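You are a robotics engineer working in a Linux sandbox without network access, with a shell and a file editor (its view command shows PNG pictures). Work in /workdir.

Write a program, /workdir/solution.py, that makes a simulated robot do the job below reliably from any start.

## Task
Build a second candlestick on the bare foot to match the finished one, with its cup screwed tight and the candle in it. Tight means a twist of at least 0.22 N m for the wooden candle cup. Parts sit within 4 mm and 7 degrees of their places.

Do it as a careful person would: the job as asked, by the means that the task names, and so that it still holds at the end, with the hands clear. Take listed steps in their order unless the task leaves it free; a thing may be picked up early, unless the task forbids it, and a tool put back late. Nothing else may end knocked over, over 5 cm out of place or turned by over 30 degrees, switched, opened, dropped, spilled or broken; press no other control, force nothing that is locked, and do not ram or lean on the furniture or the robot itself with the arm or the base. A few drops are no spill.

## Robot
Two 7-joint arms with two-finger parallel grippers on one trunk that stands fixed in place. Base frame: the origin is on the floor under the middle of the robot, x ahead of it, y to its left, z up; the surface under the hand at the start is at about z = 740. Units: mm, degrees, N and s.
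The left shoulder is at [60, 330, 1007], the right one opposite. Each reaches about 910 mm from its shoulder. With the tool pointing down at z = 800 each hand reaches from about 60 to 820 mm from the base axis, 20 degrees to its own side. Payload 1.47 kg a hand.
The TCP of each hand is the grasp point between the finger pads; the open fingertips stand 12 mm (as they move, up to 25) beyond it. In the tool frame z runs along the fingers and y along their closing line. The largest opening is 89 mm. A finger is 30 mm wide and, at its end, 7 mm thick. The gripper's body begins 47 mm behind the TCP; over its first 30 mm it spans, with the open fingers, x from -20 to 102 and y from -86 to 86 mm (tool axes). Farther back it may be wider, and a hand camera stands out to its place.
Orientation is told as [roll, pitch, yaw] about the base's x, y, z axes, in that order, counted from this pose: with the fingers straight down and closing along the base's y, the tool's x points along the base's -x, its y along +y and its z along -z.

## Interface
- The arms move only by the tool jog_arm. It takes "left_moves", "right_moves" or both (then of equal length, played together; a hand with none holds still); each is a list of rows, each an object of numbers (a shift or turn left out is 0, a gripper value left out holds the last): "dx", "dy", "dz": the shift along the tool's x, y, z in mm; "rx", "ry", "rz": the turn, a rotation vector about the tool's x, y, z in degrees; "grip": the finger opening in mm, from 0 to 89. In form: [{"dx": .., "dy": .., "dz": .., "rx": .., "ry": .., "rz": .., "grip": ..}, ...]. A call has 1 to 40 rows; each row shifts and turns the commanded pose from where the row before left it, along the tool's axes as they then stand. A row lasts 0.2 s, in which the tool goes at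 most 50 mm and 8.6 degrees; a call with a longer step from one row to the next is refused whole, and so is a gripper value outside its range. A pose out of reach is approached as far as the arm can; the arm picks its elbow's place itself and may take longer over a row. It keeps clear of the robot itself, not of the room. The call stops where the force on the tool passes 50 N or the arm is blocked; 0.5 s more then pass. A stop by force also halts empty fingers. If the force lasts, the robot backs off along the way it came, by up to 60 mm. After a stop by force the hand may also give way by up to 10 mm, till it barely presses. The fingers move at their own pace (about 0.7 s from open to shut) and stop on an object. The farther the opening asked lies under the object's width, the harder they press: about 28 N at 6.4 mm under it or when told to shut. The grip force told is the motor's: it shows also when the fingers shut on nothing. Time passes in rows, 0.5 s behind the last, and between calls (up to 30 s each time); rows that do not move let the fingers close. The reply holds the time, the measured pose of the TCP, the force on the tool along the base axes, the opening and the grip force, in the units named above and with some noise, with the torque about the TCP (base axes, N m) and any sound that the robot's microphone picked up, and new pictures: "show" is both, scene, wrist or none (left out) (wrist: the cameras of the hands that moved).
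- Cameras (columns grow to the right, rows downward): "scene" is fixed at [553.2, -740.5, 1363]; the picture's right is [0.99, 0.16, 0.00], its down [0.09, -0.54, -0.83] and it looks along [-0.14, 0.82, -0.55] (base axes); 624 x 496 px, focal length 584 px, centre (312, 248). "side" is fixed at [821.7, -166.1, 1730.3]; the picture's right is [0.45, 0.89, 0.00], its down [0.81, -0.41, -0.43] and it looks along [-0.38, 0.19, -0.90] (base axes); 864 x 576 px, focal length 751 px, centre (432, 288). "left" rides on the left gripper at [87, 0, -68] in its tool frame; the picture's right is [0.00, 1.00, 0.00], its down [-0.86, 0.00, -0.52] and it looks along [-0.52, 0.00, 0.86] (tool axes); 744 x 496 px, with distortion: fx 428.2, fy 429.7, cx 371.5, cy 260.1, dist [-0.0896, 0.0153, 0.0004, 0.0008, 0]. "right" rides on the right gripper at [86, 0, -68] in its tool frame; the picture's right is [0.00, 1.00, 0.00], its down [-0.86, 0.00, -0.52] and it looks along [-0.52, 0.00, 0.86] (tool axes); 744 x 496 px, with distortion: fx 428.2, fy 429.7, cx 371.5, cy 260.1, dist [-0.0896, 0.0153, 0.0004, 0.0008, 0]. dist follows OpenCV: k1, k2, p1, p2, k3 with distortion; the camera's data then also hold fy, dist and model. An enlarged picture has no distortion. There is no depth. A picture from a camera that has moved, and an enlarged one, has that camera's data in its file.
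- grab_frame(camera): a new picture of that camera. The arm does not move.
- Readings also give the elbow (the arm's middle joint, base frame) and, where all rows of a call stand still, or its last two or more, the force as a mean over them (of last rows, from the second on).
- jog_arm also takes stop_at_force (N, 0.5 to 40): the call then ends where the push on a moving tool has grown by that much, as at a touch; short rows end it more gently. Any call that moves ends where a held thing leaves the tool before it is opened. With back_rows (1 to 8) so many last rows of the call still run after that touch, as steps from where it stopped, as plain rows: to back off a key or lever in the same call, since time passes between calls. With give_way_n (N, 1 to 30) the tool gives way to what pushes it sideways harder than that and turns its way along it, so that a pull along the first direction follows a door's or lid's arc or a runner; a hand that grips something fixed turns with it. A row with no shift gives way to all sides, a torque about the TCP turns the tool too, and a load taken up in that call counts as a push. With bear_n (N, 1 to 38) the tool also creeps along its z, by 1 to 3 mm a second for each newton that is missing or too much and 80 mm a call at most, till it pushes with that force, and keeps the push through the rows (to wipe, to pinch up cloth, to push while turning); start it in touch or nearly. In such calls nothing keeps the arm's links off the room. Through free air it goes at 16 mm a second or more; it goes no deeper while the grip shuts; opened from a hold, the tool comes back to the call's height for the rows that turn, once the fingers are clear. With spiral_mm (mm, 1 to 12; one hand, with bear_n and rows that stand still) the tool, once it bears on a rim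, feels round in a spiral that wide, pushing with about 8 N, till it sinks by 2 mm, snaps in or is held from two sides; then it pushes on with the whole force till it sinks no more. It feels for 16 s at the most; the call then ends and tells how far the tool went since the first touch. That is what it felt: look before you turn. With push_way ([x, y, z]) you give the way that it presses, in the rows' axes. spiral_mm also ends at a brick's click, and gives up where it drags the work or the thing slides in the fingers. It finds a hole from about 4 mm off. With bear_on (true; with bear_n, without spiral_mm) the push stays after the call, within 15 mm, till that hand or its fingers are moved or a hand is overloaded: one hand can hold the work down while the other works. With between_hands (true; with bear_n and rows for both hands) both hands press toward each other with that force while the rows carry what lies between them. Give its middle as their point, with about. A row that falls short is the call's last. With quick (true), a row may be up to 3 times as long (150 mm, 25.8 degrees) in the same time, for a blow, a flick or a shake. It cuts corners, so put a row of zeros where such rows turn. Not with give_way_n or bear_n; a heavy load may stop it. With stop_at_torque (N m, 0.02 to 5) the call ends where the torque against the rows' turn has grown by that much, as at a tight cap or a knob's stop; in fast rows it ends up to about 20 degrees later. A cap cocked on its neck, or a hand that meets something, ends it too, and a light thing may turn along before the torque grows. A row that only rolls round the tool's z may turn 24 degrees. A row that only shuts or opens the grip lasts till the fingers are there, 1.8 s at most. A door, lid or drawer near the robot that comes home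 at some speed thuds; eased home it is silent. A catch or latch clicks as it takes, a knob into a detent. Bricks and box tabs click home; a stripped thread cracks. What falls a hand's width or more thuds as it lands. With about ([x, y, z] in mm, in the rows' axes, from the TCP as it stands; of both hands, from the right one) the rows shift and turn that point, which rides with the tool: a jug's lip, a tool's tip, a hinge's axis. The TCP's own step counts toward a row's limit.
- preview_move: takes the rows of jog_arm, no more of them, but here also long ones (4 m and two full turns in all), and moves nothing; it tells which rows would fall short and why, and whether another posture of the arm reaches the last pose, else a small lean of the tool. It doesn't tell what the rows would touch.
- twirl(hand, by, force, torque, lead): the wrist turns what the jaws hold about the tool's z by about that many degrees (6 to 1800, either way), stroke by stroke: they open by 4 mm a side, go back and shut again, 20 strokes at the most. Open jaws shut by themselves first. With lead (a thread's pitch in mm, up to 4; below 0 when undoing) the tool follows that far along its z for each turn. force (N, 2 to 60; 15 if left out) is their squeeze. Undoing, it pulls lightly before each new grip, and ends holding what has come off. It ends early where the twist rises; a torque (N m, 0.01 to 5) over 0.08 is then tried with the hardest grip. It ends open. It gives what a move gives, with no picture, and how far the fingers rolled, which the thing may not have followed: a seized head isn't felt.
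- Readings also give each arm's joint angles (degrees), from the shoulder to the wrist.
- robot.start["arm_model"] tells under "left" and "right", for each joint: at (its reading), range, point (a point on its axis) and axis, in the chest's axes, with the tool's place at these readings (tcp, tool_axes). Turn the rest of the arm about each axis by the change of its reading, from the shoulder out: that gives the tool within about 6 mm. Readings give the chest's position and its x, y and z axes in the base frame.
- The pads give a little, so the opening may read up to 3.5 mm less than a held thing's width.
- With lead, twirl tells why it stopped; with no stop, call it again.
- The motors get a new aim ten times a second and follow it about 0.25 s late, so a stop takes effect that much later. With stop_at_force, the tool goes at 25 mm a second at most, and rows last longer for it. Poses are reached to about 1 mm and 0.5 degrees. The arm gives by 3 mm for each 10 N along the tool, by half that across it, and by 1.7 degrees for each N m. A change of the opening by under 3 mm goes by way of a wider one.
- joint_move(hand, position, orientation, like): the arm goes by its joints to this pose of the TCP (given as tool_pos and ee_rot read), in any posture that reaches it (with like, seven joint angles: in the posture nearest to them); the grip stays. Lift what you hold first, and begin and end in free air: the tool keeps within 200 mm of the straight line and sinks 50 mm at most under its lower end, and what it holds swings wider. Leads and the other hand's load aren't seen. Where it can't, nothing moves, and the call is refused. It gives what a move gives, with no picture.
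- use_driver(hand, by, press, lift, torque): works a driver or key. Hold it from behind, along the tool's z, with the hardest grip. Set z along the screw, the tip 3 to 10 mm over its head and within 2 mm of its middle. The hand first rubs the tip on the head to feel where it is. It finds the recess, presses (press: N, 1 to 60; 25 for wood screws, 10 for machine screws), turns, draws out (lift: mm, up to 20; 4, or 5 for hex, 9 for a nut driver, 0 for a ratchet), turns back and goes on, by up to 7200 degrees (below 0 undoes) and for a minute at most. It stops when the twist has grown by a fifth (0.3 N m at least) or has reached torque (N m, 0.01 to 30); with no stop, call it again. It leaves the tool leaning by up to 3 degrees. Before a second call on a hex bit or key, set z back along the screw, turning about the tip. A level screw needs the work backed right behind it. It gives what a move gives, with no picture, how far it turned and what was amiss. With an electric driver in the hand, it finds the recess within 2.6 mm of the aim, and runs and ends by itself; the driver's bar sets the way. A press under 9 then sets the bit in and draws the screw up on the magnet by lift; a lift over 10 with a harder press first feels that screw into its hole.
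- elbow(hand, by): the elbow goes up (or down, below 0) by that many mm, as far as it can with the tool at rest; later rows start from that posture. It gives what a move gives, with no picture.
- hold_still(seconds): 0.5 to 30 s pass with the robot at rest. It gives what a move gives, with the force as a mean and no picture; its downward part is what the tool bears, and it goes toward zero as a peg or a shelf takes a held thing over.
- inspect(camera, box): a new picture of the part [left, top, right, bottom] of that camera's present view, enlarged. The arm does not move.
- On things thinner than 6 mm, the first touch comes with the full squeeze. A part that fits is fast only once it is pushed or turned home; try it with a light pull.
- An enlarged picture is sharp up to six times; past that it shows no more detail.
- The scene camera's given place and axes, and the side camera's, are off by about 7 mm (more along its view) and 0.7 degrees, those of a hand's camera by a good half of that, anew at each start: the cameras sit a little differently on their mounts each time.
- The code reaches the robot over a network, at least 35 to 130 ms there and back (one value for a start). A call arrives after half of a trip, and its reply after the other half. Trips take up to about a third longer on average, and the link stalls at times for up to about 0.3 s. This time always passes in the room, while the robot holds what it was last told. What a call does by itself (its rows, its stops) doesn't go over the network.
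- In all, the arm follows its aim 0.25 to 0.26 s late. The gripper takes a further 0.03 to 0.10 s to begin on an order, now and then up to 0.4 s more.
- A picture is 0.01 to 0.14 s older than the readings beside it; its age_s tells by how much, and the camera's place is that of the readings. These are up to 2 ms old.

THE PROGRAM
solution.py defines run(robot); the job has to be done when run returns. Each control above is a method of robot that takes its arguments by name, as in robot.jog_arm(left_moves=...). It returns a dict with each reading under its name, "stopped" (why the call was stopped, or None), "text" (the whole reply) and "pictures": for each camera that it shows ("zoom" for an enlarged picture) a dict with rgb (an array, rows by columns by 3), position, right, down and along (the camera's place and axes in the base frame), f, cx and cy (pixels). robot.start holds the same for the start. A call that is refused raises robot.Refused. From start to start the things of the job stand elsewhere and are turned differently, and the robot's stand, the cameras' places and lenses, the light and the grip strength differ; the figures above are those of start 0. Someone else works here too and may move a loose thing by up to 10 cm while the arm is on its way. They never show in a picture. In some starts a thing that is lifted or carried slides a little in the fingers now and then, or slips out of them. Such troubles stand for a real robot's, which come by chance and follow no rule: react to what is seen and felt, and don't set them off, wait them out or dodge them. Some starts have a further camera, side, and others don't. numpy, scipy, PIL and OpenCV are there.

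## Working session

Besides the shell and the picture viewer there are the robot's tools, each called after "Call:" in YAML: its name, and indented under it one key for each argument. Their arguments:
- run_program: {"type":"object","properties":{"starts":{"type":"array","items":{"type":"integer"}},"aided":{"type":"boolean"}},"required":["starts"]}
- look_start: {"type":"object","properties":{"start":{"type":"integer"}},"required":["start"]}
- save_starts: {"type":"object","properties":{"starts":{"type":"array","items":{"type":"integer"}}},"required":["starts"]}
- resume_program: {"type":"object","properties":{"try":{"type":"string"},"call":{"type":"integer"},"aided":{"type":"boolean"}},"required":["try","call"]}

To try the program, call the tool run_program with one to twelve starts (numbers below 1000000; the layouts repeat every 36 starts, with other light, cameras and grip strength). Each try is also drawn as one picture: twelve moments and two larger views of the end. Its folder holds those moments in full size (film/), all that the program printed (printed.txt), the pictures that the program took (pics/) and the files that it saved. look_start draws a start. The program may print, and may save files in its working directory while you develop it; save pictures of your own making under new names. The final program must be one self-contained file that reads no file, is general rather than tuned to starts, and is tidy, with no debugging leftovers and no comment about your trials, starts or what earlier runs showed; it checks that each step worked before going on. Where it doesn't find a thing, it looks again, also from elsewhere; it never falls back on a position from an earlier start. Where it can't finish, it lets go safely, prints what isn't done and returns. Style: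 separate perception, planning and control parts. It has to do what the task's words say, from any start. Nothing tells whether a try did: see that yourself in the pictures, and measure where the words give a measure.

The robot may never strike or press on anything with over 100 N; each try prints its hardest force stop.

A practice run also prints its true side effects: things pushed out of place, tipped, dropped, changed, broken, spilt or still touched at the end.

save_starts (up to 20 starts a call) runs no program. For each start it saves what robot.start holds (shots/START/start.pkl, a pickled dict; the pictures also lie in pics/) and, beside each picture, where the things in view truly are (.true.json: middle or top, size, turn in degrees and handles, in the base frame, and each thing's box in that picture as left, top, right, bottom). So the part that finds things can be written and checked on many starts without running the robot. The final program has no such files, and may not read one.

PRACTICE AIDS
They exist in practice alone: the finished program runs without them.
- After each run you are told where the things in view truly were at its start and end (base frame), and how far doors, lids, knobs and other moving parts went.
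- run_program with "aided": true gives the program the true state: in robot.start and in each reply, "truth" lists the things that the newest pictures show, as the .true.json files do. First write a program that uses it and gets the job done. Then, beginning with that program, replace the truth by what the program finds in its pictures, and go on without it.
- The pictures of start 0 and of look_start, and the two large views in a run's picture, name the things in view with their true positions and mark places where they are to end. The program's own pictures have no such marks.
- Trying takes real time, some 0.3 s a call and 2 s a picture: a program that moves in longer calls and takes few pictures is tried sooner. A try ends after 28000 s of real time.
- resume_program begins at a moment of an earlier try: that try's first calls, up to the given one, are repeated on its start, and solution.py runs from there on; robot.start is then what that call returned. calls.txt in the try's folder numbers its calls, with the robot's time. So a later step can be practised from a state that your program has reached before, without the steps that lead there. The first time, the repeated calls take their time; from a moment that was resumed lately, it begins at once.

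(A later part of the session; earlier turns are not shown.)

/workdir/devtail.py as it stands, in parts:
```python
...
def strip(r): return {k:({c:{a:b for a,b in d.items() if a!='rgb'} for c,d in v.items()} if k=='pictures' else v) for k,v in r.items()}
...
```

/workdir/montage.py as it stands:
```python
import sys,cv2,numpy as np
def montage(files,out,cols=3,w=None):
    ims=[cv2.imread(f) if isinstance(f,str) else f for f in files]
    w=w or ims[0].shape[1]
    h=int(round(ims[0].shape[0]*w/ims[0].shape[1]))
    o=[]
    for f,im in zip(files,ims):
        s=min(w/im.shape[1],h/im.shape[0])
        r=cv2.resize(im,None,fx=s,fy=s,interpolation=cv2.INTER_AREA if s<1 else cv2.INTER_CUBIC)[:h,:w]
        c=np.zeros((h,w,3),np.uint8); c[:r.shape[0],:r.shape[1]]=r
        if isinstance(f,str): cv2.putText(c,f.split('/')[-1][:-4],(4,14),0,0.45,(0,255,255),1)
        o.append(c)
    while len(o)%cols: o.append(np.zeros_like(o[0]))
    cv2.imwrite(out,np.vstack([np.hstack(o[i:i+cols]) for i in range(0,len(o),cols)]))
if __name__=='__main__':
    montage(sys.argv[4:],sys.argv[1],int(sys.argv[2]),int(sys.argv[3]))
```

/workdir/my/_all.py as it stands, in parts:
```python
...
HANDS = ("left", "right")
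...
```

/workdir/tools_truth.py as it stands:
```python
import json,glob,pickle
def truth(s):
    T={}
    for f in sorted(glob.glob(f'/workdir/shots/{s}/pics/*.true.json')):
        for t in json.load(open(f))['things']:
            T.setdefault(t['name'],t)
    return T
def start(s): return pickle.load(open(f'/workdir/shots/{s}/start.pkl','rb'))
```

Call:
run_program:
  starts: [60,61,62,63,64,65,66,67,68,69,70,71]
  aided: true

```text
start 60: the program ran to its end; ended at 627 s after 386 calls; force stops 0; side effects: none; picture: runs/024_start60/film.png
truly, at the start (base frame, mm): candlestick foot middle [611.0, 43.0, 840.0], turned 7.0 degrees; boxwood ring middle [653.0, 342.0, 748.0], turned -112.0 degrees; turned bell middle [574.0, -137.0, 750.0], turned -158.0 degrees; long twist middle [489.0, 206.0, 771.0], turned -115.0 degrees; wooden bead middle [534.0, 333.0, 753.0], turned -26.0 degrees; short twist middle [673.0, 214.0, 759.0], turned -158.0 degrees; wooden collar middle [492.0, 32.0, 746.0], turned 141.0 degrees; small pillar candle middle [707.0, -116.0, 777.0], turned 107.0 degrees; wooden candle cup middle [731.0, 47.0, 756.0], turned -11.0 degrees
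truly, at the end (base frame, mm): candlestick foot middle [613.0, 44.0, 840.0], turned 6.0 degrees; boxwood ring middle [613.0, 45.0, 762.0], turned -144.0 degrees; turned bell middle [613.0, 44.0, 780.0], turned -139.0 degrees; long twist middle [614.0, 45.0, 821.0], turned -131.0 degrees; wooden bead middle [613.0, 45.0, 865.0], turned -46.0 degrees; short twist middle [614.0, 44.0, 897.0], turned -178.0 degrees; wooden collar middle [613.0, 45.0, 922.0], turned 141.0 degrees; small pillar candle middle [613.0, 44.0, 984.0], turned 117.0 degrees; wooden candle cup middle [613.0, 44.0, 944.0], turned -87.0 degrees
END t 626.6 calls 386 cpu 102 left []

start 61: the program ran to its end; ended at 606 s after 368 calls; force stops 0; side effects: none; picture: runs/024_start61/film.png
truly, at the start (base frame, mm): candlestick foot middle [623.0, -8.0, 840.0], turned 165.0 degrees; boxwood ring middle [689.0, 180.0, 748.0], turned 158.0 degrees; turned bell middle [627.0, -280.0, 750.0], turned -50.0 degrees; long twist middle [492.0, 23.0, 771.0], turned -110.0 degrees; wooden bead middle [521.0, 163.0, 753.0], turned 122.0 degrees; short twist middle [437.0, 140.0, 759.0], turned 94.0 degrees; wooden collar middle [548.0, 285.0, 746.0], turned 15.0 degrees; small pillar candle middle [611.0, -146.0, 777.0], turned 176.0 degrees; wooden candle cup middle [493.0, -96.0, 756.0], turned -142.0 degrees
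truly, at the end (base frame, mm): candlestick foot middle [621.0, -6.0, 840.0], turned 157.0 degrees; boxwood ring middle [620.0, -5.0, 762.0], turned 128.0 degrees; turned bell middle [622.0, -6.0, 780.0], turned -50.0 degrees; long twist middle [622.0, -6.0, 821.0], turned -118.0 degrees; wooden bead middle [621.0, -7.0, 865.0], turned 103.0 degrees; short twist middle [621.0, -6.0, 897.0], turned 68.0 degrees; wooden collar middle [621.0, -6.0, 922.0], turned 11.0 degrees; small pillar candle middle [622.0, -7.0, 984.0], turned -164.0 degrees; wooden candle cup middle [621.0, -6.0, 944.0], turned -141.0 degrees
END t 605.5 calls 368 cpu 100 left []

start 62: the program ran to its end; ended at 726 s after 465 calls; force stops 0; side effects: none; picture: runs/024_start62/film.png
truly, at the start (base frame, mm): candlestick foot middle [646.0, 77.0, 840.0], turned -106.0 degrees; boxwood ring middle [769.0, 235.0, 748.0], turned 51.0 degrees; turned bell middle [578.0, -113.0, 750.0], turned -99.0 degrees; long twist middle [826.0, 111.0, 771.0], turned -123.0 degrees; wooden bead middle [443.0, 266.0, 753.0], turned 134.0 degrees; short twist middle [603.0, -187.0, 759.0], turned -50.0 degrees; wooden collar middle [515.0, -26.0, 746.0], turned 167.0 degrees; small pillar candle middle [755.0, -49.0, 777.0], turned 57.0 degrees; wooden candle cup middle [466.0, 148.0, 756.0], turned 98.0 degrees
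truly, at the end (base frame, mm): candlestick foot middle [647.0, 79.0, 840.0], turned -112.0 degrees; boxwood ring middle [647.0, 80.0, 762.0], turned 16.0 degrees; turned bell middle [647.0, 80.0, 780.0], turned -96.0 degrees; long twist middle [647.0, 80.0, 821.0], turned -158.0 degrees; wooden bead middle [648.0, 79.0, 865.0], turned 134.0 degrees; short twist middle [647.0, 80.0, 897.0], turned -15.0 degrees; wooden collar middle [647.0, 80.0, 922.0], turned 170.0 degrees; small pillar candle middle [647.0, 79.0, 984.0], turned 68.0 degrees; wooden candle cup middle [647.0, 79.0, 944.0], turned 123.0 degrees
Setback: the bead is not where it was.
END t 726.2 calls 465 cpu 113 left []

start 63: the program ran to its end; ended at 770 s after 477 calls; force stops 0; side effects: none; picture: runs/024_start63/film.png
truly, at the start (base frame, mm): candlestick foot middle [614.0, -97.0, 840.0], turned 11.0 degrees; boxwood ring middle [574.0, 85.0, 748.0], turned 2.0 degrees; turned bell middle [420.0, -216.0, 750.0], turned 149.0 degrees; long twist middle [475.0, 294.0, 771.0], turned 168.0 degrees; wooden bead middle [414.0, 12.0, 753.0], turned 30.0 degrees; short twist middle [492.0, -5.0, 759.0], turned 100.0 degrees; wooden collar middle [453.0, -93.0, 746.0], turned 35.0 degrees; small pillar candle middle [426.0, -351.0, 777.0], turned -11.0 degrees; wooden candle cup middle [595.0, -228.0, 756.0], turned 83.0 degrees
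truly, at the end (base frame, mm): candlestick foot middle [614.0, -93.0, 840.0], turned 9.0 degrees; boxwood ring middle [613.0, -91.0, 762.0], turned -27.0 degrees; turned bell middle [614.0, -93.0, 780.0], turned 166.0 degrees; long twist middle [614.0, -93.0, 821.0], turned 135.0 degrees; wooden bead middle [614.0, -92.0, 865.0], turned 7.0 degrees; short twist middle [613.0, -93.0, 897.0], turned 76.0 degrees; wooden collar middle [614.0, -92.0, 922.0], turned 52.0 degrees; small pillar candle middle [614.0, -93.0, 984.0], turned 19.0 degrees; wooden candle cup middle [614.0, -93.0, 944.0], turned 48.0 degrees
Setback: the ring is not where it was.
END t 769.7 calls 477 cpu 130 left []

start 64: the program ran to its end; ended at 611 s after 403 calls; force stops 0; side effects: none; picture: runs/024_start64/film.png
truly, at the start (base frame, mm): candlestick foot middle [538.0, 109.0, 840.0], turned -41.0 degrees; boxwood ring middle [627.0, 294.0, 748.0], turned -14.0 degrees; turned bell middle [672.0, -30.0, 750.0], turned 138.0 degrees; long twist middle [692.0, 64.0, 771.0], turned 178.0 degrees; wooden bead middle [484.0, 246.0, 753.0], turned 166.0 degrees; short twist middle [623.0, -194.0, 759.0], turned -98.0 degrees; wooden collar middle [644.0, 416.0, 746.0], turned -90.0 degrees; small pillar candle middle [509.0, -163.0, 777.0], turned -165.0 degrees; wooden candle cup middle [743.0, -130.0, 756.0], turned -143.0 degrees
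truly, at the end (base frame, mm): candlestick foot middle [544.0, 113.0, 840.0], turned -47.0 degrees; boxwood ring middle [545.0, 113.0, 762.0], turned -47.0 degrees; turned bell middle [544.0, 113.0, 780.0], turned 153.0 degrees; long twist middle [545.0, 113.0, 821.0], turned -168.0 degrees; wooden bead middle [544.0, 113.0, 865.0], turned 140.0 degrees; short twist middle [544.0, 113.0, 897.0], turned -74.0 degrees; wooden collar middle [545.0, 113.0, 922.0], turned -136.0 degrees; small pillar candle middle [544.0, 113.0, 984.0], turned -125.0 degrees; wooden candle cup middle [544.0, 113.0, 944.0], turned -99.0 degrees
END t 611.3 calls 403 cpu 91 left []

start 65: the program ran to its end; ended at 662 s after 435 calls; force stops 0; side effects: none; picture: runs/024_start65/film.png
truly, at the start (base frame, mm): candlestick foot middle [748.0, 158.0, 840.0], turned 84.0 degrees; boxwood ring middle [574.0, 247.0, 748.0], turned 110.0 degrees; turned bell middle [511.0, -108.0, 750.0], turned -37.0 degrees; long twist middle [492.0, 385.0, 771.0], turned 137.0 degrees; wooden bead middle [596.0, -18.0, 753.0], turned -52.0 degrees; short twist middle [597.0, 78.0, 759.0], turned 78.0 degrees; wooden collar middle [402.0, -24.0, 746.0], turned 16.0 degrees; small pillar candle middle [631.0, -289.0, 777.0], turned 169.0 degrees; wooden candle cup middle [672.0, -104.0, 756.0], turned 7.0 degrees
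truly, at the end (base frame, mm): candlestick foot middle [715.0, 218.0, 840.0], turned 72.0 degrees; boxwood ring middle [714.0, 218.0, 762.0], turned 108.0 degrees; turned bell middle [715.0, 218.0, 780.0], turned 2.0 degrees; long twist middle [715.0, 218.0, 821.0], turned 125.0 degrees; wooden bead middle [715.0, 218.0, 865.0], turned -34.0 degrees; short twist middle [715.0, 218.0, 897.0], turned 87.0 degrees; wooden collar middle [715.0, 218.0, 922.0], turned 48.0 degrees; small pillar candle middle [715.0, 217.0, 984.0], turned -121.0 degrees; wooden candle cup middle [715.0, 218.0, 944.0], turned 77.0 degrees
END t 662.3 calls 435 cpu 115 left []

start 66: the program ran to its end; ended at 607 s after 401 calls; force stops 0; side effects: none; picture: runs/024_start66/film.png
truly, at the start (base frame, mm): candlestick foot middle [438.0, -97.0, 840.0], turned -142.0 degrees; boxwood ring middle [742.0, 138.0, 748.0], turned 92.0 degrees; turned bell middle [431.0, -231.0, 750.0], turned -81.0 degrees; long twist middle [401.0, 252.0, 771.0], turned -122.0 degrees; wooden bead middle [527.0, 121.0, 753.0], turned -118.0 degrees; short twist middle [712.0, -191.0, 759.0], turned -68.0 degrees; wooden collar middle [534.0, 225.0, 746.0], turned -23.0 degrees; small pillar candle middle [659.0, -261.0, 777.0], turned 164.0 degrees; wooden candle cup middle [457.0, -357.0, 756.0], turned -64.0 degrees
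truly, at the end (base frame, mm): candlestick foot middle [439.0, -96.0, 840.0], turned -141.0 degrees; boxwood ring middle [441.0, -94.0, 762.0], turned 41.0 degrees; turned bell middle [440.0, -96.0, 780.0], turned -54.0 degrees; long twist middle [440.0, -96.0, 821.0], turned -141.0 degrees; wooden bead middle [440.0, -95.0, 865.0], turned -147.0 degrees; short twist middle [439.0, -95.0, 897.0], turned -37.0 degrees; wooden collar middle [439.0, -95.0, 922.0], turned -72.0 degrees; small pillar candle middle [439.0, -96.0, 984.0], turned -156.0 degrees; wooden candle cup middle [439.0, -96.0, 944.0], turned -76.0 degrees
END t 606.7 calls 401 cpu 99 left []

start 67: the program ran to its end; ended at 762 s after 484 calls; force stops 0; side effects: none; picture: runs/024_start67/film.png
truly, at the start (base frame, mm): candlestick foot middle [679.0, -89.0, 840.0], turned -99.0 degrees; boxwood ring middle [798.0, 157.0, 748.0], turned 94.0 degrees; turned bell middle [536.0, 72.0, 750.0], turned -135.0 degrees; long twist middle [689.0, 145.0, 771.0], turned 166.0 degrees; wooden bead middle [621.0, 73.0, 753.0], turned -174.0 degrees; short twist middle [882.0, -44.0, 759.0], turned 135.0 degrees; wooden collar middle [609.0, 173.0, 746.0], turned -114.0 degrees; small pillar candle middle [758.0, -292.0, 777.0], turned -12.0 degrees; wooden candle cup middle [667.0, -283.0, 756.0], turned 49.0 degrees
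truly, at the end (base frame, mm): candlestick foot middle [670.0, -57.0, 840.0], turned -116.0 degrees; boxwood ring middle [672.0, -57.0, 762.0], turned 56.0 degrees; turned bell middle [670.0, -56.0, 780.0], turned -167.0 degrees; long twist middle [670.0, -57.0, 821.0], turned 109.0 degrees; wooden bead middle [670.0, -57.0, 865.0], turned 148.0 degrees; short twist middle [670.0, -57.0, 897.0], turned 147.0 degrees; wooden collar middle [670.0, -57.0, 922.0], turned -165.0 degrees; small pillar candle middle [670.0, -57.0, 984.0], turned 0.0 degrees; wooden candle cup middle [670.0, -57.0, 944.0], turned 57.0 degrees
Setback: the bell slipped out of the right hand.
END t 761.6 calls 484 cpu 136 left []

start 68: the program ran to its end; ended at 780 s after 478 calls; force stops 0; side effects: none; picture: runs/024_start68/film.png
truly, at the start (base frame, mm): candlestick foot middle [698.0, 155.0, 840.0], turned 170.0 degrees; boxwood ring middle [511.0, 100.0, 748.0], turned 161.0 degrees; turned bell middle [627.0, -367.0, 750.0], turned 91.0 degrees; long twist middle [584.0, -272.0, 771.0], turned 76.0 degrees; wooden bead middle [494.0, -186.0, 753.0], turned -98.0 degrees; short twist middle [412.0, -198.0, 759.0], turned 149.0 degrees; wooden collar middle [634.0, -176.0, 746.0], turned -101.0 degrees; small pillar candle middle [609.0, -78.0, 777.0], turned -71.0 degrees; wooden candle cup middle [532.0, -368.0, 756.0], turned 17.0 degrees
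truly, at the end (base frame, mm): candlestick foot middle [696.0, 146.0, 840.0], turned 140.0 degrees; boxwood ring middle [694.0, 144.0, 762.0], turned 133.0 degrees; turned bell middle [696.0, 146.0, 780.0], turned 90.0 degrees; long twist middle [696.0, 146.0, 821.0], turned 106.0 degrees; wooden bead middle [696.0, 146.0, 865.0], turned -138.0 degrees; short twist middle [696.0, 146.0, 897.0], turned 179.0 degrees; wooden collar middle [696.0, 146.0, 922.0], turned -132.0 degrees; small pillar candle middle [696.0, 145.0, 984.0], turned -51.0 degrees; wooden candle cup middle [696.0, 146.0, 944.0], turned -18.0 degrees
Setback: the bead is not where it was.
END t 779.6 calls 478 cpu 130 left []

start 69: the program ran to its end; ended at 879 s after 542 calls; force stops 0; side effects: none; picture: runs/024_start69/film.png
truly, at the start (base frame, mm): candlestick foot middle [676.0, -27.0, 840.0], turned 52.0 degrees; boxwood ring middle [579.0, 277.0, 748.0], turned -29.0 degrees; turned bell middle [635.0, -202.0, 750.0], turned -13.0 degrees; long twist middle [619.0, 104.0, 771.0], turned -152.0 degrees; wooden bead middle [540.0, 34.0, 753.0], turned -8.0 degrees; short twist middle [507.0, -182.0, 759.0], turned -163.0 degrees; wooden collar middle [725.0, 214.0, 746.0], turned -100.0 degrees; small pillar candle middle [712.0, -281.0, 777.0], turned -19.0 degrees; wooden candle cup middle [453.0, 59.0, 756.0], turned -124.0 degrees
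truly, at the end (base frame, mm): candlestick foot middle [657.0, -36.0, 840.0], turned 52.0 degrees; boxwood ring middle [658.0, -35.0, 762.0], turned -29.0 degrees; turned bell middle [656.0, -36.0, 780.0], turned 7.0 degrees; long twist middle [656.0, -37.0, 821.0], turned 26.0 degrees; wooden bead middle [657.0, -37.0, 865.0], turned -28.0 degrees; short twist middle [657.0, -36.0, 897.0], turned -144.0 degrees; wooden collar middle [656.0, -36.0, 922.0], turned -118.0 degrees; small pillar candle middle [657.0, -36.0, 984.0], turned 2.0 degrees; wooden candle cup middle [657.0, -36.0, 944.0], turned 140.0 degrees
Setback: the long twist slipped out of the right hand.
Setback: the long twist slipped out of the left hand.
END t 878.9 calls 542 cpu 179 left []

start 70: the program ran to its end; ended at 820 s after 503 calls; force stops 0; side effects: none; picture: runs/024_start70/film.png
truly, at the start (base frame, mm): candlestick foot middle [291.0, 39.0, 840.0], turned -25.0 degrees; boxwood ring middle [595.0, 172.0, 748.0], turned 50.0 degrees; turned bell middle [277.0, -330.0, 750.0], turned 21.0 degrees; long twist middle [288.0, 237.0, 771.0], turned 11.0 degrees; wooden bead middle [434.0, 115.0, 753.0], turned 67.0 degrees; short twist middle [470.0, -19.0, 759.0], turned -114.0 degrees; wooden collar middle [354.0, 327.0, 746.0], turned 38.0 degrees; small pillar candle middle [612.0, 15.0, 777.0], turned 172.0 degrees; wooden candle cup middle [505.0, -252.0, 756.0], turned -89.0 degrees; finished candlestick middle [698.0, -100.0, 881.0], turned -90.0 degrees
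truly, at the end (base frame, mm): candlestick foot middle [292.0, 57.0, 840.0], turned -78.0 degrees; boxwood ring middle [292.0, 56.0, 762.0], turned -56.0 degrees; turned bell middle [292.0, 57.0, 780.0], turned -50.0 degrees; long twist middle [292.0, 58.0, 821.0], turned -80.0 degrees; wooden bead middle [292.0, 58.0, 865.0], turned -9.0 degrees; short twist middle [292.0, 58.0, 897.0], turned -142.0 degrees; wooden collar middle [292.0, 57.0, 922.0], turned -38.0 degrees; small pillar candle middle [292.0, 57.0, 984.0], turned 142.0 degrees; wooden candle cup middle [292.0, 57.0, 944.0], turned -117.0 degrees
Setback: the bell is not where it was.
Setback: the cup is not on its seat.
END t 820.1 calls 503 cpu 150 left []

start 71: the program ran to its end; ended at 704 s after 452 calls; force stops 0; side effects: none; picture: runs/024_start71/film.png
truly, at the start (base frame, mm): candlestick foot middle [669.0, -19.0, 840.0], turned -109.0 degrees; boxwood ring middle [508.0, -3.0, 748.0], turned -148.0 degrees; turned bell middle [720.0, -315.0, 750.0], turned 22.0 degrees; long twist middle [801.0, 128.0, 771.0], turned 74.0 degrees; wooden bead middle [596.0, 330.0, 753.0], turned -72.0 degrees; short twist middle [712.0, 115.0, 759.0], turned 23.0 degrees; wooden collar middle [522.0, 153.0, 746.0], turned 179.0 degrees; small pillar candle middle [795.0, -152.0, 777.0], turned -75.0 degrees; wooden candle cup middle [640.0, -158.0, 756.0], turned 173.0 degrees
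truly, at the end (base frame, mm): candlestick foot middle [644.0, -19.0, 840.0], turned -112.0 degrees; boxwood ring middle [641.0, -18.0, 762.0], turned -171.0 degrees; turned bell middle [644.0, -19.0, 780.0], turned 48.0 degrees; long twist middle [644.0, -18.0, 821.0], turned 52.0 degrees; wooden bead middle [644.0, -18.0, 865.0], turned -94.0 degrees; short twist middle [643.0, -19.0, 897.0], turned 13.0 degrees; wooden collar middle [644.0, -18.0, 922.0], turned 147.0 degrees; small pillar candle middle [643.0, -19.0, 984.0], turned -45.0 degrees; wooden candle cup middle [644.0, -19.0, 944.0], turned 115.0 degrees
Setback: the ring slipped out of the right hand.
END t 704.3 calls 452 cpu 141 left []
```

```bash
cd /workdir && grep -n "MOUNT cup" -A48 runs/024_start70/trace.txt | cut -c1-230 | head -60
```

```text
375: 336  545.8 MOUNT cup heading 20.0 [  57.8   -7.9    0.   118.5   -0.    69.5 -142.2]
376- 337  546.8    r joint  [ 504.3 -252.3  933.7] op 54.9 F [-0.2 -0.4  0.3] Tz -0.02 J7 -140.1 lvl 161.7 
377- 338  548.8    r joint  [ 434.1  -80.4 1001.2] op 54.9 F [-0.2  0.2 -0.6] Tz -0.01 J7 -141.3 lvl 229.2 
378- 339  550.0    r joint  [ 292.2   37.4 1069.8] op 54.9 F [-0.8 -0.9 -0.6] Tz -0.01 J7 -142.6 lvl 297.8 
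379- 340  551.7    r joint  [ 292.5   38.7 1009.7] op 54.9 F [-0.1  0.1 -0.4] Tz 0.01 J7 -142.4 lvl 237.7 
380- 342  552.8    pic right
381- 342  552.8   HOLD cup expected [292.6  38.6 993.9] seen [293.6  38.8 992.9] swing 0.0 true [292.0, 38.0, 994.0] tilt 2 yaw -39.0
382- 342  552.8   FIT foot sup 0.87 vis 0.91 shift [-0.5  0.5  0.7] swing 0.0
383- 342  552.8   CONFIRM foot err [ 0.2 -0. ] true [292.0, 39.0, 840.0] tilt 0 yaw -24.0
384- 343  557.7    r jog1 {'stop_at_forc': 4.0} [291.8  38.2 985.3] op 54.9 F [ 0.  -0.1 -1. ] Tz 0.01 J7 -142.3 lvl 212.3 
385- 344  558.7    r jog1 {'stop_at_forc': 4.0} [291.8  38.9 976.6] op 54.9 F [-0.2  0.2  0.9] Tz 0.02 J7 -142.3 lvl 203.6 
386- 345  559.6    r jog1 {'stop_at_forc': 4.0} [291.  39. 976.] op 54.9 F [ 0.1  0.  -0.3] Tz 0.0 J7 -142.2 lvl 203.0 
387- 346  561.8    r jog9 {'stop_at_forc': 3.0} [291.4  39.5 968.6] op 54.9 F [ 1.3  0.3 -1. ] Tz 0.03 J7 -142.1 lvl 195.6 stopped in row 8 (right hand): the force on the tool changed by as much as 
388- 347  579.5    r jog3 {'bear_n': 4.0, 'spiral_mm': 4.0} [289.7  40.8 966.7] op 54.6 F [ 2.3 -0.7  4.5] Tz 0.06 J7 -143.0 lvl 193.7 
389- 348  580.8    r jog6 {'stop_at_forc': 3.0} [290.   40.5 966.7] op 54.6 F [3.5 0.6 0.2] Tz -0.01 J7 -143.0 lvl 193.7 stopped in row 3 (right hand): the force on the tool changed by as much as 
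390- 349  584.6    r rz305 {'bear_n': 4.0, 'stop_at_torq': 0.1} [287.9  42.2 965.5] op 54.6 F [0.4 1.7 3. ] Tz 0.0 J7 159.5 lvl 192.5 
391- 350  586.1    r grip65  [287.9  42.4 965.3] op 64.2 F [-0.1  0.  -0.5] Tz 0.01 J7 159.7  
392- 351  587.5    r jog4  [ 287.8   40.6 1008.7] op 64.2 F [-0.6  0.5 -0.1] Tz -0.02 J7 159.0  
393- 353  588.5    pic right
394- 353  588.5   FIT cup sup 0.47 vis 1.00 shift [-3.5  1.9  9.2] swing 0.0 seen [287.   42.7 953.2] true [290.0, 48.0, 948.0] tilt 0 yaw 19.0
395- 353  588.5 SETBACK the cup is not on its seat
396- 353  588.5 SURVEY
397- 354  589.7    l grip69  [ 323.9  453.5 1093.7] op 68.7 F [ 0.4 -0.4  0. ] Tz -0.01 J7 -118.7  
398- 355  590.7    r grip74  [ 287.4   40.8 1008.5] op 74.4 F [-0.3  0.5  0. ] Tz 0.01 J7 159.0  
399- 356  592.8    r joint  [ 377.8  -84.8 1035.7] op 74.4 F [ 0.8 -0.1  0.3] Tz 0.01 J7 89.0  
400- 357  594.9    r joint  [ 409.7 -223.2 1059.5] op 74.4 F [0.  0.  0.9] Tz 0.02 J7 19.7  
401- 358  597.0    r joint  [ 388.1 -352.4 1079.1] op 74.4 F [ 0.9 -0.1  0.9] Tz -0.01 J7 -50.1  
402- 359  599.1    r joint  [ 324.2 -452.8 1093.8] op 74.4 F [ 0.   0.7 -0.9] Tz -0.01 J7 -119.0  
403- 360  599.1    pic scene
404- 361  599.1    pic side
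405- 362  600.2    l grip89  [ 323.9  453.5 1093.7] op 88.8 F [-0.1  0.  -1. ] Tz -0.01 J7 -118.7  
406- 363  601.5    l joint  [ 354.6  364.1 1148.8] op 88.8 F [ 0.   0.2 -0.4] Tz -0.03 J7 -142.1  
407- 364  602.7    l joint  [ 349.1  268.6 1200.9] op 88.8 F [-0.4 -0.8 -0.4] Tz 0.0 J7 -165.6  
408- 366  603.7    pic left
409- 367  605.3    l joint  [ 438.7  216.4 1185.3] op 88.8 F [-0.1 -0.9 -0.1] Tz -0.03 J7 -127.4  
410- 368  606.8    l joint  [ 537.9  188.3 1159.7] op 88.8 F [-0.6  0.2 -0.3] Tz -0.02 J7 -89.0  
411- 370  607.9    pic left
412- 371  609.9    l joint  [ 518.4  180.  1139.3] op 88.8 F [0.4 0.2 0.2] Tz 0.01 J7 -27.8  
413- 372  611.9    l joint  [ 501.2  149.7 1156.2] op 88.8 F [-0.5  0.   0.8] Tz -0.02 J7 33.3  
414- 374  612.9    pic left
415- 375  614.6    l joint  [ 516.4  148.4 1144.9] op 88.8 F [0.3 0.6 1. ] Tz 0.0 J7 74.2  
416- 376  616.1    l joint  [ 519.1  150.8 1140.3] op 88.8 F [-0.3  0.  -1. ] Tz -0.04 J7 115.6  
417- 378  617.2    pic left
418- 379  619.0    l joint  [ 534.4  139.5 1137.6] op 88.8 F [-0.9  0.   0.7] Tz -0.02 J7 69.2  
419- 380  620.6    l joint  [ 558.8  128.9 1155.1] op 88.8 F [-0.5  0.3 -0.9] Tz -0.01 J7 22.2  
420- 382  621.7    pic left
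421- 383  624.0    l joint  [ 514.1  278.9 1157.9] op 88.8 F [ 0.1 -0.5 -0.2] Tz 0.0 J7 -25.3  
422- 384  625.6    l joint  [ 427.4  390.3 1136.7] op 88.8 F [-0.5 -0.3  0.4] Tz 0.0 J7 -72.5  
423- 385  627.3    l joint  [ 323.2  453.3 1093.6] op 88.8 F [ 0.3  0.2 -0.2] Tz -0.02 J7 -118.8  
```

View /workdir/runs/024_start70/film.png

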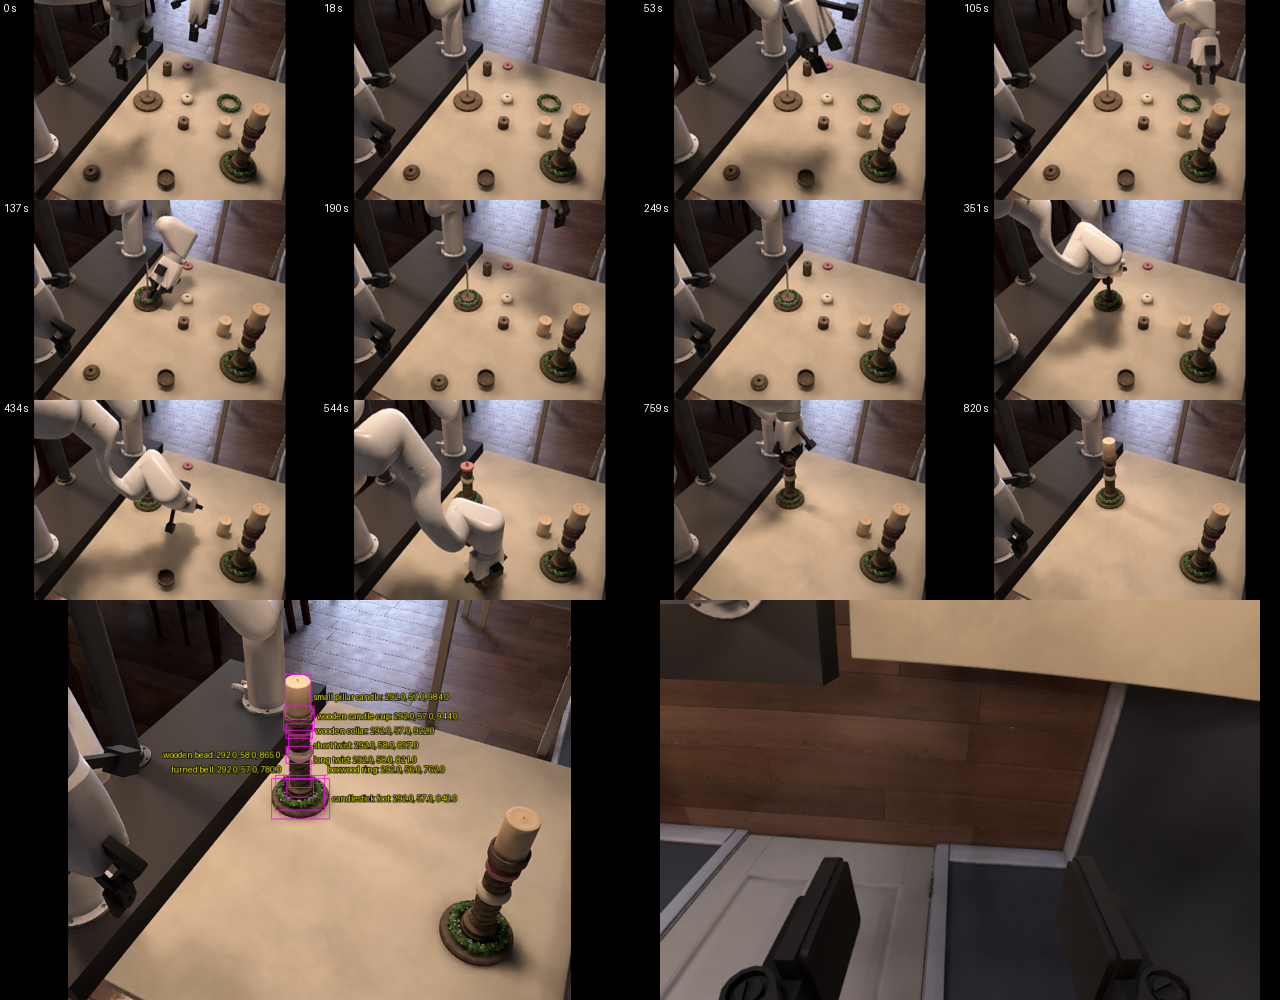

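```bash
cd /workdir && awk '/SCREW/{f=1} /APPROACH/{if(f)exit} f' runs/024_start70/trace.txt | grep -v "joint\|pic \|FIT" | cut -c1-200 | head -70
```

```text
 409  655.0 SCREW
 410  683.0    r grip71  [ 324.3 -452.9 1093.4] op 70.3 F [-0.4 -0.4 -0.1] Tz -0.02 J7 -118.6  
 414  689.1    r grip71  [ 289.8   48.5 1010.5] op 70.3 F [ 0.2  0.3 -0.1] Tz -0.02 J7 -141.8  
 415  689.9    r rz-21  [ 289.6   48.4 1009.8] op 70.3 F [0.  0.4 0.6] Tz 0.04 J7 -162.2  
 417  691.1   CONFIRM foot err [0.4 0.7] true [290.0, 48.0, 840.0] tilt 0 yaw -62.0
 418  694.0    r jog2 {'stop_at_forc': 8.0} [290.7  49.3 961.1] op 70.3 F [-0.2 -0.4  0.7] Tz 0.0 J7 -161.7  
 419  694.8    r jog1 {'stop_at_forc': 8.0} [290.2  49.2 962.2] op 70.3 F [ 0.8  0.5 -0.4] Tz 0.01 J7 -161.9  
 420  696.5    r grip0  [290.4  48.9 962.3] op 55.2 F [-0.6  0.1  0.3] Tz -0.04 J7 -162.2  
 421  700.4    r rz324 {'bear_n': 4.0, 'stop_at_torq': 0.1} [291.   50.4 961.2] op 55.2 F [0.7 3.7 3.4] Tz 0.04 J7 161.1  
 422  702.0    r grip71  [291.   50.6 961.1] op 71.3 F [-0.2  0.8  0.1] Tz 0.0 J7 161.4  
 423  705.7    r rz-323  [290.3  48.8 959.1] op 71.3 F [0.  0.2 0.2] Tz 0.0 J7 -162.2  
 425  706.9   CONFIRM foot err [ 0. -0.] true [291.0, 50.0, 840.0] tilt 0 yaw -64.0
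 426  708.4    r jog1 {'stop_at_forc': 8.0} [291.   50.3 962.1] op 71.3 F [-0.3  1.1 -0.5] Tz 0.01 J7 -161.7  
 427  710.0    r grip0  [291.4  50.3 962. ] op 54.8 F [ 0.1 -0.6  0.9] Tz -0.05 J7 -161.8  
 428  714.0    r rz324 {'bear_n': 4.0, 'stop_at_torq': 0.1} [292.5  51.6 961. ] op 54.8 F [2.4 0.9 4.2] Tz 0.0 J7 161.4  
 429  715.4    r grip71  [292.9  51.8 960.8] op 70.6 F [ 0.  -0.1  0.5] Tz 0.02 J7 161.5  
 430  718.9    r rz-323  [291.6  50.5 958. ] op 70.6 F [ 0.2  0.  -1.6] Tz -0.07 J7 -161.5  
 432  720.1   CONFIRM foot err [ 0.5 -0.3] true [293.0, 52.0, 840.0] tilt 0 yaw -69.0
 433  721.5    r jog1 {'stop_at_forc': 8.0} [293.7  51.5 961.5] op 70.6 F [1.  0.3 0. ] Tz -0.01 J7 -161.5  
 434  723.2    r grip0  [293.4  51.9 962.1] op 54.6 F [1.  0.7 1. ] Tz 0.01 J7 -161.4  
 435  727.1    r rz323 {'bear_n': 4.0, 'stop_at_torq': 0.1} [293.1  51.9 961. ] op 54.6 F [-1.8  0.4  3. ] Tz 0.03 J7 161.2  
 436  728.1    r grip71  [293.4  51.1 959.2] op 71.1 F [-0.6  0.5 -0.1] Tz 0.0 J7 160.8  
 437  731.6    r rz-323  [293.8  51.4 959. ] op 71.1 F [-0.3  0.6 -0.1] Tz 0.02 J7 -162.1  
 439  733.0   CONFIRM foot err [ 0.7 -0.2] true [293.0, 52.0, 840.0] tilt 0 yaw -69.0
 440  734.4    r jog1 {'stop_at_forc': 8.0} [293.5  51.8 962.3] op 71.1 F [-0.8  0.3  0.2] Tz 0.0 J7 -161.6  
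 441  735.9    r grip0  [293.3  52.  962.3] op 55.3 F [-0.1 -0.7  0.6] Tz -0.02 J7 -161.6  
 442  739.0    r rz324 {'bear_n': 4.0, 'stop_at_torq': 0.1} [292.7  51.9 961.4] op 55.3 F [0.7 0.1 0.2] Tz -0.11 J7 56.5  stopped in row 13 (right hand): the torque grew by the amount asked; the co
 443  740.0    r grip71  [292.7  51.9 961.4] op 71.3 F [-0.2 -0.2 -0.2] Tz 0.02 J7 56.5  
 445  741.2   CONFIRM foot err [ 0.2 -0.1] true [293.0, 52.0, 840.0] tilt 0 yaw -74.0
 446  742.5    r jog1 {'stop_at_forc': 8.0} [293.8  52.2 962.6] op 71.3 F [-0.2  0.7 -0.6] Tz -0.02 J7 56.5  
 447  743.3    r jog1 {'stop_at_forc': 8.0} [292.8  51.7 961.3] op 71.3 F [0.8 0.1 0.6] Tz -0.02 J7 56.5  
 448  744.0    r jog1 {'stop_at_forc': 8.0} [292.9  51.7 961.4] op 71.3 F [-0.4  0.4 -0.1] Tz 0.04 J7 56.5  
 449  745.5    r grip0  [292.5  52.  963.1] op 55.0 F [-0.7 -2.1  1.7] Tz -0.01 J7 56.3  
 450  746.6    r jog3 {'bear_n': 12.0} [292.7  52.4 963. ] op 55.0 F [-2.9 -4.1 12.1] Tz -0.02 J7 56.5  
 451  751.8    r rz42 {'bear_n': 12.0, 'stop_at_torq': 0.38} [292.5  54.8 957.2] op 54.2 F [0.8 1.  0.4] Tz -0.17 J7 91.1  stopped in row 13 (right hand): the torque grew by the amount asked; the co
 452  752.8    r grip71  [292.6  54.7 957.1] op 70.8 F [-0.7  0.3  0. ] Tz 0.03 J7 90.7  
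 453  753.5    r rz-19  [292.6  54.8 957.2] op 70.8 F [0.2 0.4 0.2] Tz 0.03 J7 71.7  
 455  754.7   CONFIRM foot err [-0.4 -0.2] true [293.0, 55.0, 840.0] tilt 0 yaw -76.0
 456  756.0    r jog1 {'stop_at_forc': 8.0} [292.3  55.4 962.7] op 70.8 F [-0.4 -0.1  0.4] Tz -0.05 J7 71.3  
 457  756.7    r jog1 {'stop_at_forc': 8.0} [292.5  54.8 961.3] op 70.8 F [-0.2  0.3  0.1] Tz -0.01 J7 71.7  
 458  758.6    r grip0  [292.6  55.1 961.5] op 55.0 F [-0.4 -0.1  0.3] Tz 0.0 J7 71.7  
 459  759.7    r jog3 {'bear_n': 12.0} [292.7  55.2 961.6] op 55.0 F [-3.4 -5.7 12.6] Tz 0.02 J7 71.7  
 460  761.0    r rz42 {'bear_n': 12.0, 'stop_at_torq': 0.38} [291.9  57.2 961.1] op 55.0 F [-0.6  0.1  0.4] Tz -0.21 J7 77.6  stopped in row 3 (right hand): the torque grew by the amount asked; the co
 461  762.3    r grip71  [291.9  57.2 961. ] op 70.7 F [ 0.5  0.1 -0.3] Tz 0.03 J7 77.0  
 462  763.5    r jog3  [ 291.4   57.3 1010.1] op 70.7 F [-0.3  0.2 -0.5] Tz 0.0 J7 76.2  
```

```bash
cd /workdir && cat > t_cup.py <<'EOF'
from dev import *
for run in sorted(os.path.basename(d) for a in sys.argv[1:] for d in glob.glob(f'runs/{a}*')):
    st,log=pickle.load(open(f'runs/{run}/log.pkl','rb')); T={}; out=[]; on=False; tot=0; last=None; now=dict(st); prevJ=None
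    for c,a,r in log:
        J={h:now[h+'_joint angles'][6] for h in HANDS}; now.update(r)
        for t in r.get('truth') or []: T[t['name']]=t
        h=next((h for h in HANDS if h+'_moves' in a),None)
        if h and 'stop_at_torque' in a:
            d=abs(now[h+'_joint angles'][6]-J[h]); F=now[h+'_contact_force']
            out.append(f"{'T' if a['stop_at_torque']>0.2 else ''}{d:.0f}{'!' if r['stopped'] else ''}({np.hypot(*F[:2]):.0f},{now[h+'_ft_torque'][2]:.2f})")
        if 'wooden candle cup' in T and T['wooden candle cup']['centre'][2]>940 and T['wooden candle cup']['centre'][2]<950 and c=='grab_frame':
            rel=(T['candlestick foot']['yaw']-T['wooden candle cup']['yaw'])%360
            s=f"<{rel:.0f}|{T['candlestick foot']['centre'][0]:.0f},{T['candlestick foot']['centre'][1]:.0f}>"
            if s!=last: out.append(s); last=s
    print(run,*out)
EOF
python t_cup.py 024
```

```text
024_start60 151(3,0.04) <228|612,43> 301(1,0.06) <185|612,43> 294(2,0.03) <134|612,43> 294(1,0.08) <83|612,43> 293(2,0.05) <32|612,43> 37!(0,-0.11) <71|612,43> T24!(0,-0.13) <89|613,44> T3!(1,-0.16) <93|613,44>
024_start61 145(3,0.03) <66|622,-11> 309(3,0.06) <30|622,-10> 294(1,0.04) <338|622,-10> 293(3,0.03) <285|622,-10> 293(2,0.02) <232|621,-10> 38!(1,-0.10) <272|621,-10> T25!(1,-0.14) <297|621,-9> T24!(1,-0.11) <298|621,-6>
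024_start62 289(2,0.03) <29|644,77> 307(2,0.00) <352|644,77> 292(1,0.00) <300|644,77> 292(2,0.02) <247|644,77> 211!(1,-0.10) <107|644,77> T16!(1,-0.27) <122|646,78> T11!(1,-0.16) <125|647,79>
024_start63 172(1,0.03) <117|614,-97> 303(2,0.04) <74|614,-96> 297(2,0.04) <24|614,-96> 296(1,0.01) <334|614,-96> 297(1,0.06) <284|614,-96> 18!(1,-0.10) <303|614,-96> T19!(1,-0.16) <319|614,-94> T3!(1,-0.13) <321|614,-93>
024_start64 150(3,0.06) <191|538,109> 319(2,-0.02) <155|539,109> 315(2,-0.01) <111|540,110> 314(2,0.01) <70|540,110> 315!(1,-0.11) <29|541,110> T26!(1,-0.10) <51|541,110> T10!(0,-0.12) <52|544,113>
024_start65 260(2,-0.02) <239|711,213> 309(2,0.00) <203|711,213> 294(2,-0.05) <150|711,213> 294(4,-0.01) <95|713,214> 232!(1,-0.10) <338|713,215> T22!(1,-0.07) <350|715,217> T4!(0,-0.12) <355|715,218>
024_start66 259(3,0.01) <172|438,-97> 312(3,-0.03) <136|438,-97> 300(2,0.06) <88|438,-97> 300(2,-0.03) <41|438,-97> 227!(1,-0.18) <275|438,-96> T18!(1,-0.07) <292|439,-97> T3!(2,-0.09) <295|439,-96>
024_start67 152(3,0.02) <323|670,-71> 302(3,0.05) <275|670,-67> 294(3,0.04) <222|670,-66> 294(3,0.07) <169|670,-64> 294(3,0.00) <116|670,-64> 50!(3,-0.03) <165|669,-61> T33!(2,-0.05) <185|670,-57> T1!(1,-0.11) <187|670,-57>
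024_start68 208(2,-0.02) <334|694,152> 301(2,0.01) <289|695,151> 294(1,-0.02) <237|696,152> 293(3,0.00) <184|697,150> 294!(1,0.03) <125|696,146> T27!(1,-0.04) <153|696,146> T3!(1,-0.14) <158|696,146>
024_start69 149(2,0.01) <43|656,-38> 301(2,0.00) <357|657,-38> 293(1,0.03) <305|657,-38> 294(1,0.02) <254|657,-38> 294(2,0.03) <202|657,-37> 50!(1,-0.19) <254|657,-37> T21!(1,-0.10) <269|657,-36> T2!(0,-0.12) <272|657,-36>
024_start70 302(2,0.00) <279|290,48> 323(4,0.04) <242|291,50> 323(3,0.00) <201|293,52> 323(2,0.03) <164|293,52> 218!(1,-0.11) <18|293,52> T35!(1,-0.17) <35|293,55> T6!(1,-0.21) <39|292,57>
024_start71 146(1,0.01) <261|644,-19> 301(3,0.00) <216|644,-20> 293(2,0.04) <164|644,-20> 293(1,0.05) <113|644,-20> 293(1,0.02) <62|644,-20> 50!(0,-0.15) <115|644,-20> T24!(1,-0.18) <130|644,-20> T4!(2,-0.05) <133|644,-19>
```

```bash
cd /workdir && cat > t_entry.py <<'EOF'
import re,glob,sys,collections
D=collections.defaultdict(list)
for f in sorted(g for a in sys.argv[1:] for g in glob.glob(f'runs/{a}*/trace.txt')):
    L=open(f).read().split('\n')
    for i,l in enumerate(L):
        m=re.search(r'MOUNT (.*) heading',l)
        if not m: continue
        out=[]; on=False; t0=0
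        for k in L[i+1:i+60]:
            if 'grip' in k or 'SETBACK' in k: break
            lv=re.search(r'lvl ([\d.]+)',k)
            t=float(k.split()[1]) if k.strip() else 0
            if "3.0}" in k: on=True
            if on and lv: out.append((f'S{t-t0:.0f}:' if 'spiral' in k else '')+lv.group(1)+('!' if 'stopped' in k else ''))
            t0=t
        D[m.group(1)].append('/'.join(out))
for k,v in D.items(): print(k.upper()); print('  '+'  |  '.join(v))
EOF
python t_entry.py 024; grep -h "heard" runs/024*/trace.txt | sed 's/.*heard/heard/' | sort | uniq -c; cat t_ring.py | head -30; python t_ring.py 024 2>&1 | tail -15
```

```text
RING
  187.4/31.9/27.3!  |  188.8/32.4/27.8!  |  185.4/33.8/29.0!  |  187.9/32.4/25.9!  |  187.4/32.8/27.8!  |  188.7/30.3/28.7!  |  187.0/31.3/27.9!  |  189.0/31.0/28.1!  |  189.3/31.8/27.8!  |  188.5/31.0/28.0!  |  188.1/33.1/27.5!  |  187.8/32.9/27.5!
BELL
  187.7/36.7/29.7!  |  187.0/35.4/29.7!  |  188.7/99.2!/S13:45.3/34.5/31.4!  |  187.8/37.3/30.0!  |  188.0/37.5/30.0!  |  187.6/35.8/30.1!  |  187.1/35.6/33.9!  |  198.0!/S12:126.1/35.6/30.3!  |  187.3/187.2!/S9:107.7/34.7/30.8!  |  186.9/35.2/30.3!  |  187.1/186.9!/S9:111.4/36.1/29.8!  |  187.4/34.9/32.8!
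LONG TWIST
  198.5!/S10:121.9/56.9/51.1!  |  198.2!/S10:126.1/54.7/50.6!  |  187.5/55.9/50.0!  |  187.4!/187.4!/S9:119.3/56.7/50.5!  |  198.2!/S8:122.9/57.0/50.9!  |  187.4/57.4/50.4!  |  189.1/55.4/49.8!  |  186.7/57.6/50.4!  |  198.9!/S9:119.4/56.8/50.8!  |  187.6/56.1/50.0!  |  188.9/187.1!/S8:109.6/56.9/54.9!  |  187.9/55.5/50.7!
BEAD
  189.2/116.7/111.9!  |  187.4/186.4!/S23:111.2/111.2!  |  197.7!/S10:118.0/112.3!  |  187.4/118.7/112.0!  |  185.1/118.1/112.3!  |  195.1!/S9:141.3/119.7/119.6!  |  187.9/118.2/111.9!  |  187.4/117.4/112.8!  |  187.0/118.6/112.0!  |  187.6/118.8/114.7!  |  187.8/117.4/112.0!  |  187.3/118.6/112.2!
SHORT TWIST
  187.1/145.0/138.3!  |  187.7/142.7/138.0!  |  197.3!/S10:138.4!/138.3!  |  187.4/144.2/138.4!  |  197.4!/S9:137.7!/137.7!  |  188.0/143.3/138.3!  |  197.3!/S9:138.2!/138.2!  |  187.5/145.4/138.8!  |  187.8/144.7/138.2!  |  186.6/144.3/138.2!  |  188.3/187.8!/S7:138.8!/138.8!  |  186.1/144.3/138.4!
COLLAR
  188.6/182.1/175.7!  |  188.6/181.1/176.2!  |  188.0/182.9/175.8!  |  187.0/186.9/175.8!  |  198.4!/S5:175.9!/175.9!  |  197.3!/S5:175.6!/175.6!  |  187.6/182.3/175.9!  |  196.9!/S21:175.9/176.0!  |  187.8/181.1/175.6!  |  197.2!/S20:177.1/177.1!  |  188.2/186.7!/S18:175.9/175.8!  |  197.2!/S6:177.2!/177.2!
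CUP
  193.1!/193.1!/192.6  |  193.3!/193.3!/192.9  |  192.0!/191.8!/190.5  |  199.1!/S4:193.6!/193.6!/192.9  |  198.7!/S3:193.3!/193.3!/193.0  |  197.9!/S18:193.8/193.8!/192.5  |  193.2!/193.1!/192.2  |  193.0!/192.9!/192.2  |  198.1!/S17:193.5/193.5!/192.3  |  197.0!/S3:191.7!/191.7!/191.2  |  195.6!/S18:193.7/193.7!/192.5  |  193.7!/193.7!/192.9
CANDLE
  208.8/207.2!  |  218.5!/S4:207.2!/207.2!  |  217.5!/S3:206.8!/206.8!  |  217.2!/S4:206.4!/206.4!  |  219.5!/S6:207.6!/207.6!  |  208.4/206.9!  |  207.3/206.7!  |  207.4!/207.4!  |  208.1/206.3!  |  206.8/206.8!  |  217.1!/S4:206.3!/206.3!  |  207.4/206.9!
from dev import *
import re
for d in sorted(glob.glob('runs/02[0-9]_start*')):
    if not os.path.exists(d+'/log.pkl') or '021' in d: continue
    L=open(d+'/trace.txt').read().split('\n'); i=[k for k,l in enumerate(L) if 'MOUNT ring' in l]
    if not i: continue
    n0=int(L[i[-1]].split()[0]); st,log=pickle.load(open(d+'/log.pkl','rb'))
    out=[]
    for n in range(n0,n0+25):
        c,k,r=log[n]; h=k.get('hand') or next((h for h in HANDS if h+'_moves' in k),None)
        if h and 'grip' in k.get(h+'_moves',[{}])[0]: break
    for m in (n-2,n-1,n,n+1,n+3):
        r=log[m][2]; T={t['name']:t for t in r['truth']}; p,R,o=hand_pose(log[n][2],h)
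        if 'boxwood ring' not in T or 'candlestick foot' not in T: out.append('-'); continue
        f=np.array(T['candlestick foot']['centre']); g=np.array(T['boxwood ring']['centre'])
        u=unit(R[:,2]*[1,1,0]); v=R[:,1]*np.sign(R[:,1]@(p-f))
        out.append('(%4.1f %4.1f z%2.0f t%d)'%((g-f)@u,(g-f)@v,g[2]-748.5,T['boxwood ring']['tilt']))
    print(d[5:],h[0],*out,log[n-1][2][h+'_opening'],(log[n-1][2]['stopped'] or '')[:20])
022_start49 l ( 0.0  0.1 z34 t1) ( 0.0 -0.9 z28 t1) (-0.0  1.1 z14 t0) (-0.0  1.1 z14 t0) (-0.0  1.1 z14 t0) 18.1 stopped in row 7 (le
022_start50 l ( 0.6 -2.5 z30 t1) ( 0.6 -2.5 z26 t1) ( 0.0 -0.4 z14 t0) ( 0.0 -0.4 z14 t0) ( 0.0 -0.4 z14 t0) 17.0 stopped in row 5 (le
022_start51 l ( 0.2  1.0 z34 t0) ( 0.2  1.0 z26 t0) (-1.6  2.3 z14 t0) (-1.6  2.3 z14 t0) (-1.6  2.3 z14 t0) 15.9 stopped in row 7 (le
024_start60 l ( 0.8 -1.3 z32 t0) (-0.2 -1.2 z28 t0) (-0.8  0.9 z14 t0) (-0.8  0.9 z14 t0) (-0.8  0.9 z14 t0) 18.0 stopped in row 5 (le
024_start61 l ( 0.0 -3.9 z32 t1) ( 0.0 -3.9 z28 t1) (-1.0 -1.9 z14 t0) (-1.0 -1.9 z14 t0) (-1.0 -1.9 z14 t0) 16.1 stopped in row 6 (le
024_start62 l ( 1.0  0.1 z34 t1) (-0.2 -0.6 z28 t1) ( 0.0  0.4 z14 t0) ( 0.0  0.4 z14 t0) ( 0.0  0.4 z14 t0) 16.8 stopped in row 6 (le
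024_start63 r (-2.6 -3.1 z30 t1) (-2.7 -1.7 z24 t1) (-2.8 -0.4 z14 t0) (-2.8 -0.4 z14 t0) (-2.8 -0.4 z14 t0) 15.2 stopped in row 7 (ri
024_start64 l ( 1.8 -1.3 z32 t1) (-0.2 -1.0 z28 t1) ( 0.0  0.0 z14 t0) ( 0.0  0.0 z14 t0) ( 0.0  0.0 z14 t0) 17.4 stopped in row 6 (le
024_start65 l ( 0.4 -1.7 z28 t3) ( 0.4 -1.7 z28 t3) (-0.5 -1.3 z14 t0) (-0.5 -1.3 z14 t0) (-0.5 -1.3 z14 t0) 17.7 stopped in row 3 (le
024_start66 l (-1.9 -0.9 z32 t1) (-2.8 -1.2 z28 t1) (-2.6  1.0 z14 t0) (-2.6  1.0 z14 t0) (-2.6  1.0 z14 t0) 17.8 stopped in row 6 (le
024_start67 l (-2.6 -0.8 z32 t1) (-2.2  0.2 z28 t1) (-0.3  2.7 z14 t0) (-0.3  2.7 z14 t0) (-0.3  2.7 z14 t0) 17.2 stopped in row 6 (le
024_start68 l (-0.9 -0.5 z32 t0) (-1.4  0.4 z28 t0) (-1.5  2.6 z14 t0) (-1.5  2.6 z14 t0) (-1.5  2.6 z14 t0) 16.4 stopped in row 6 (le
024_start69 r ( 1.0 -1.9 z30 t1) ( 1.0 -2.9 z28 t1) ( 1.0 -0.9 z14 t0) ( 1.0 -0.9 z14 t0) ( 1.0 -0.9 z14 t0) 18.3 stopped in row 5 (ri
024_start70 l ( 1.6 -1.7 z32 t1) ( 1.6 -1.7 z26 t1) (-0.3  0.7 z14 t0) (-0.3  0.7 z14 t0) (-0.3  0.7 z14 t0) 16.5 stopped in row 5 (le
024_start71 r (-1.9 -1.1 z32 t3) (-2.4 -2.0 z26 t3) (-3.1  0.8 z14 t0) (-3.1  0.8 z14 t0) (-3.1  0.8 z14 t0) 16.9 stopped in row 6 (ri
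```

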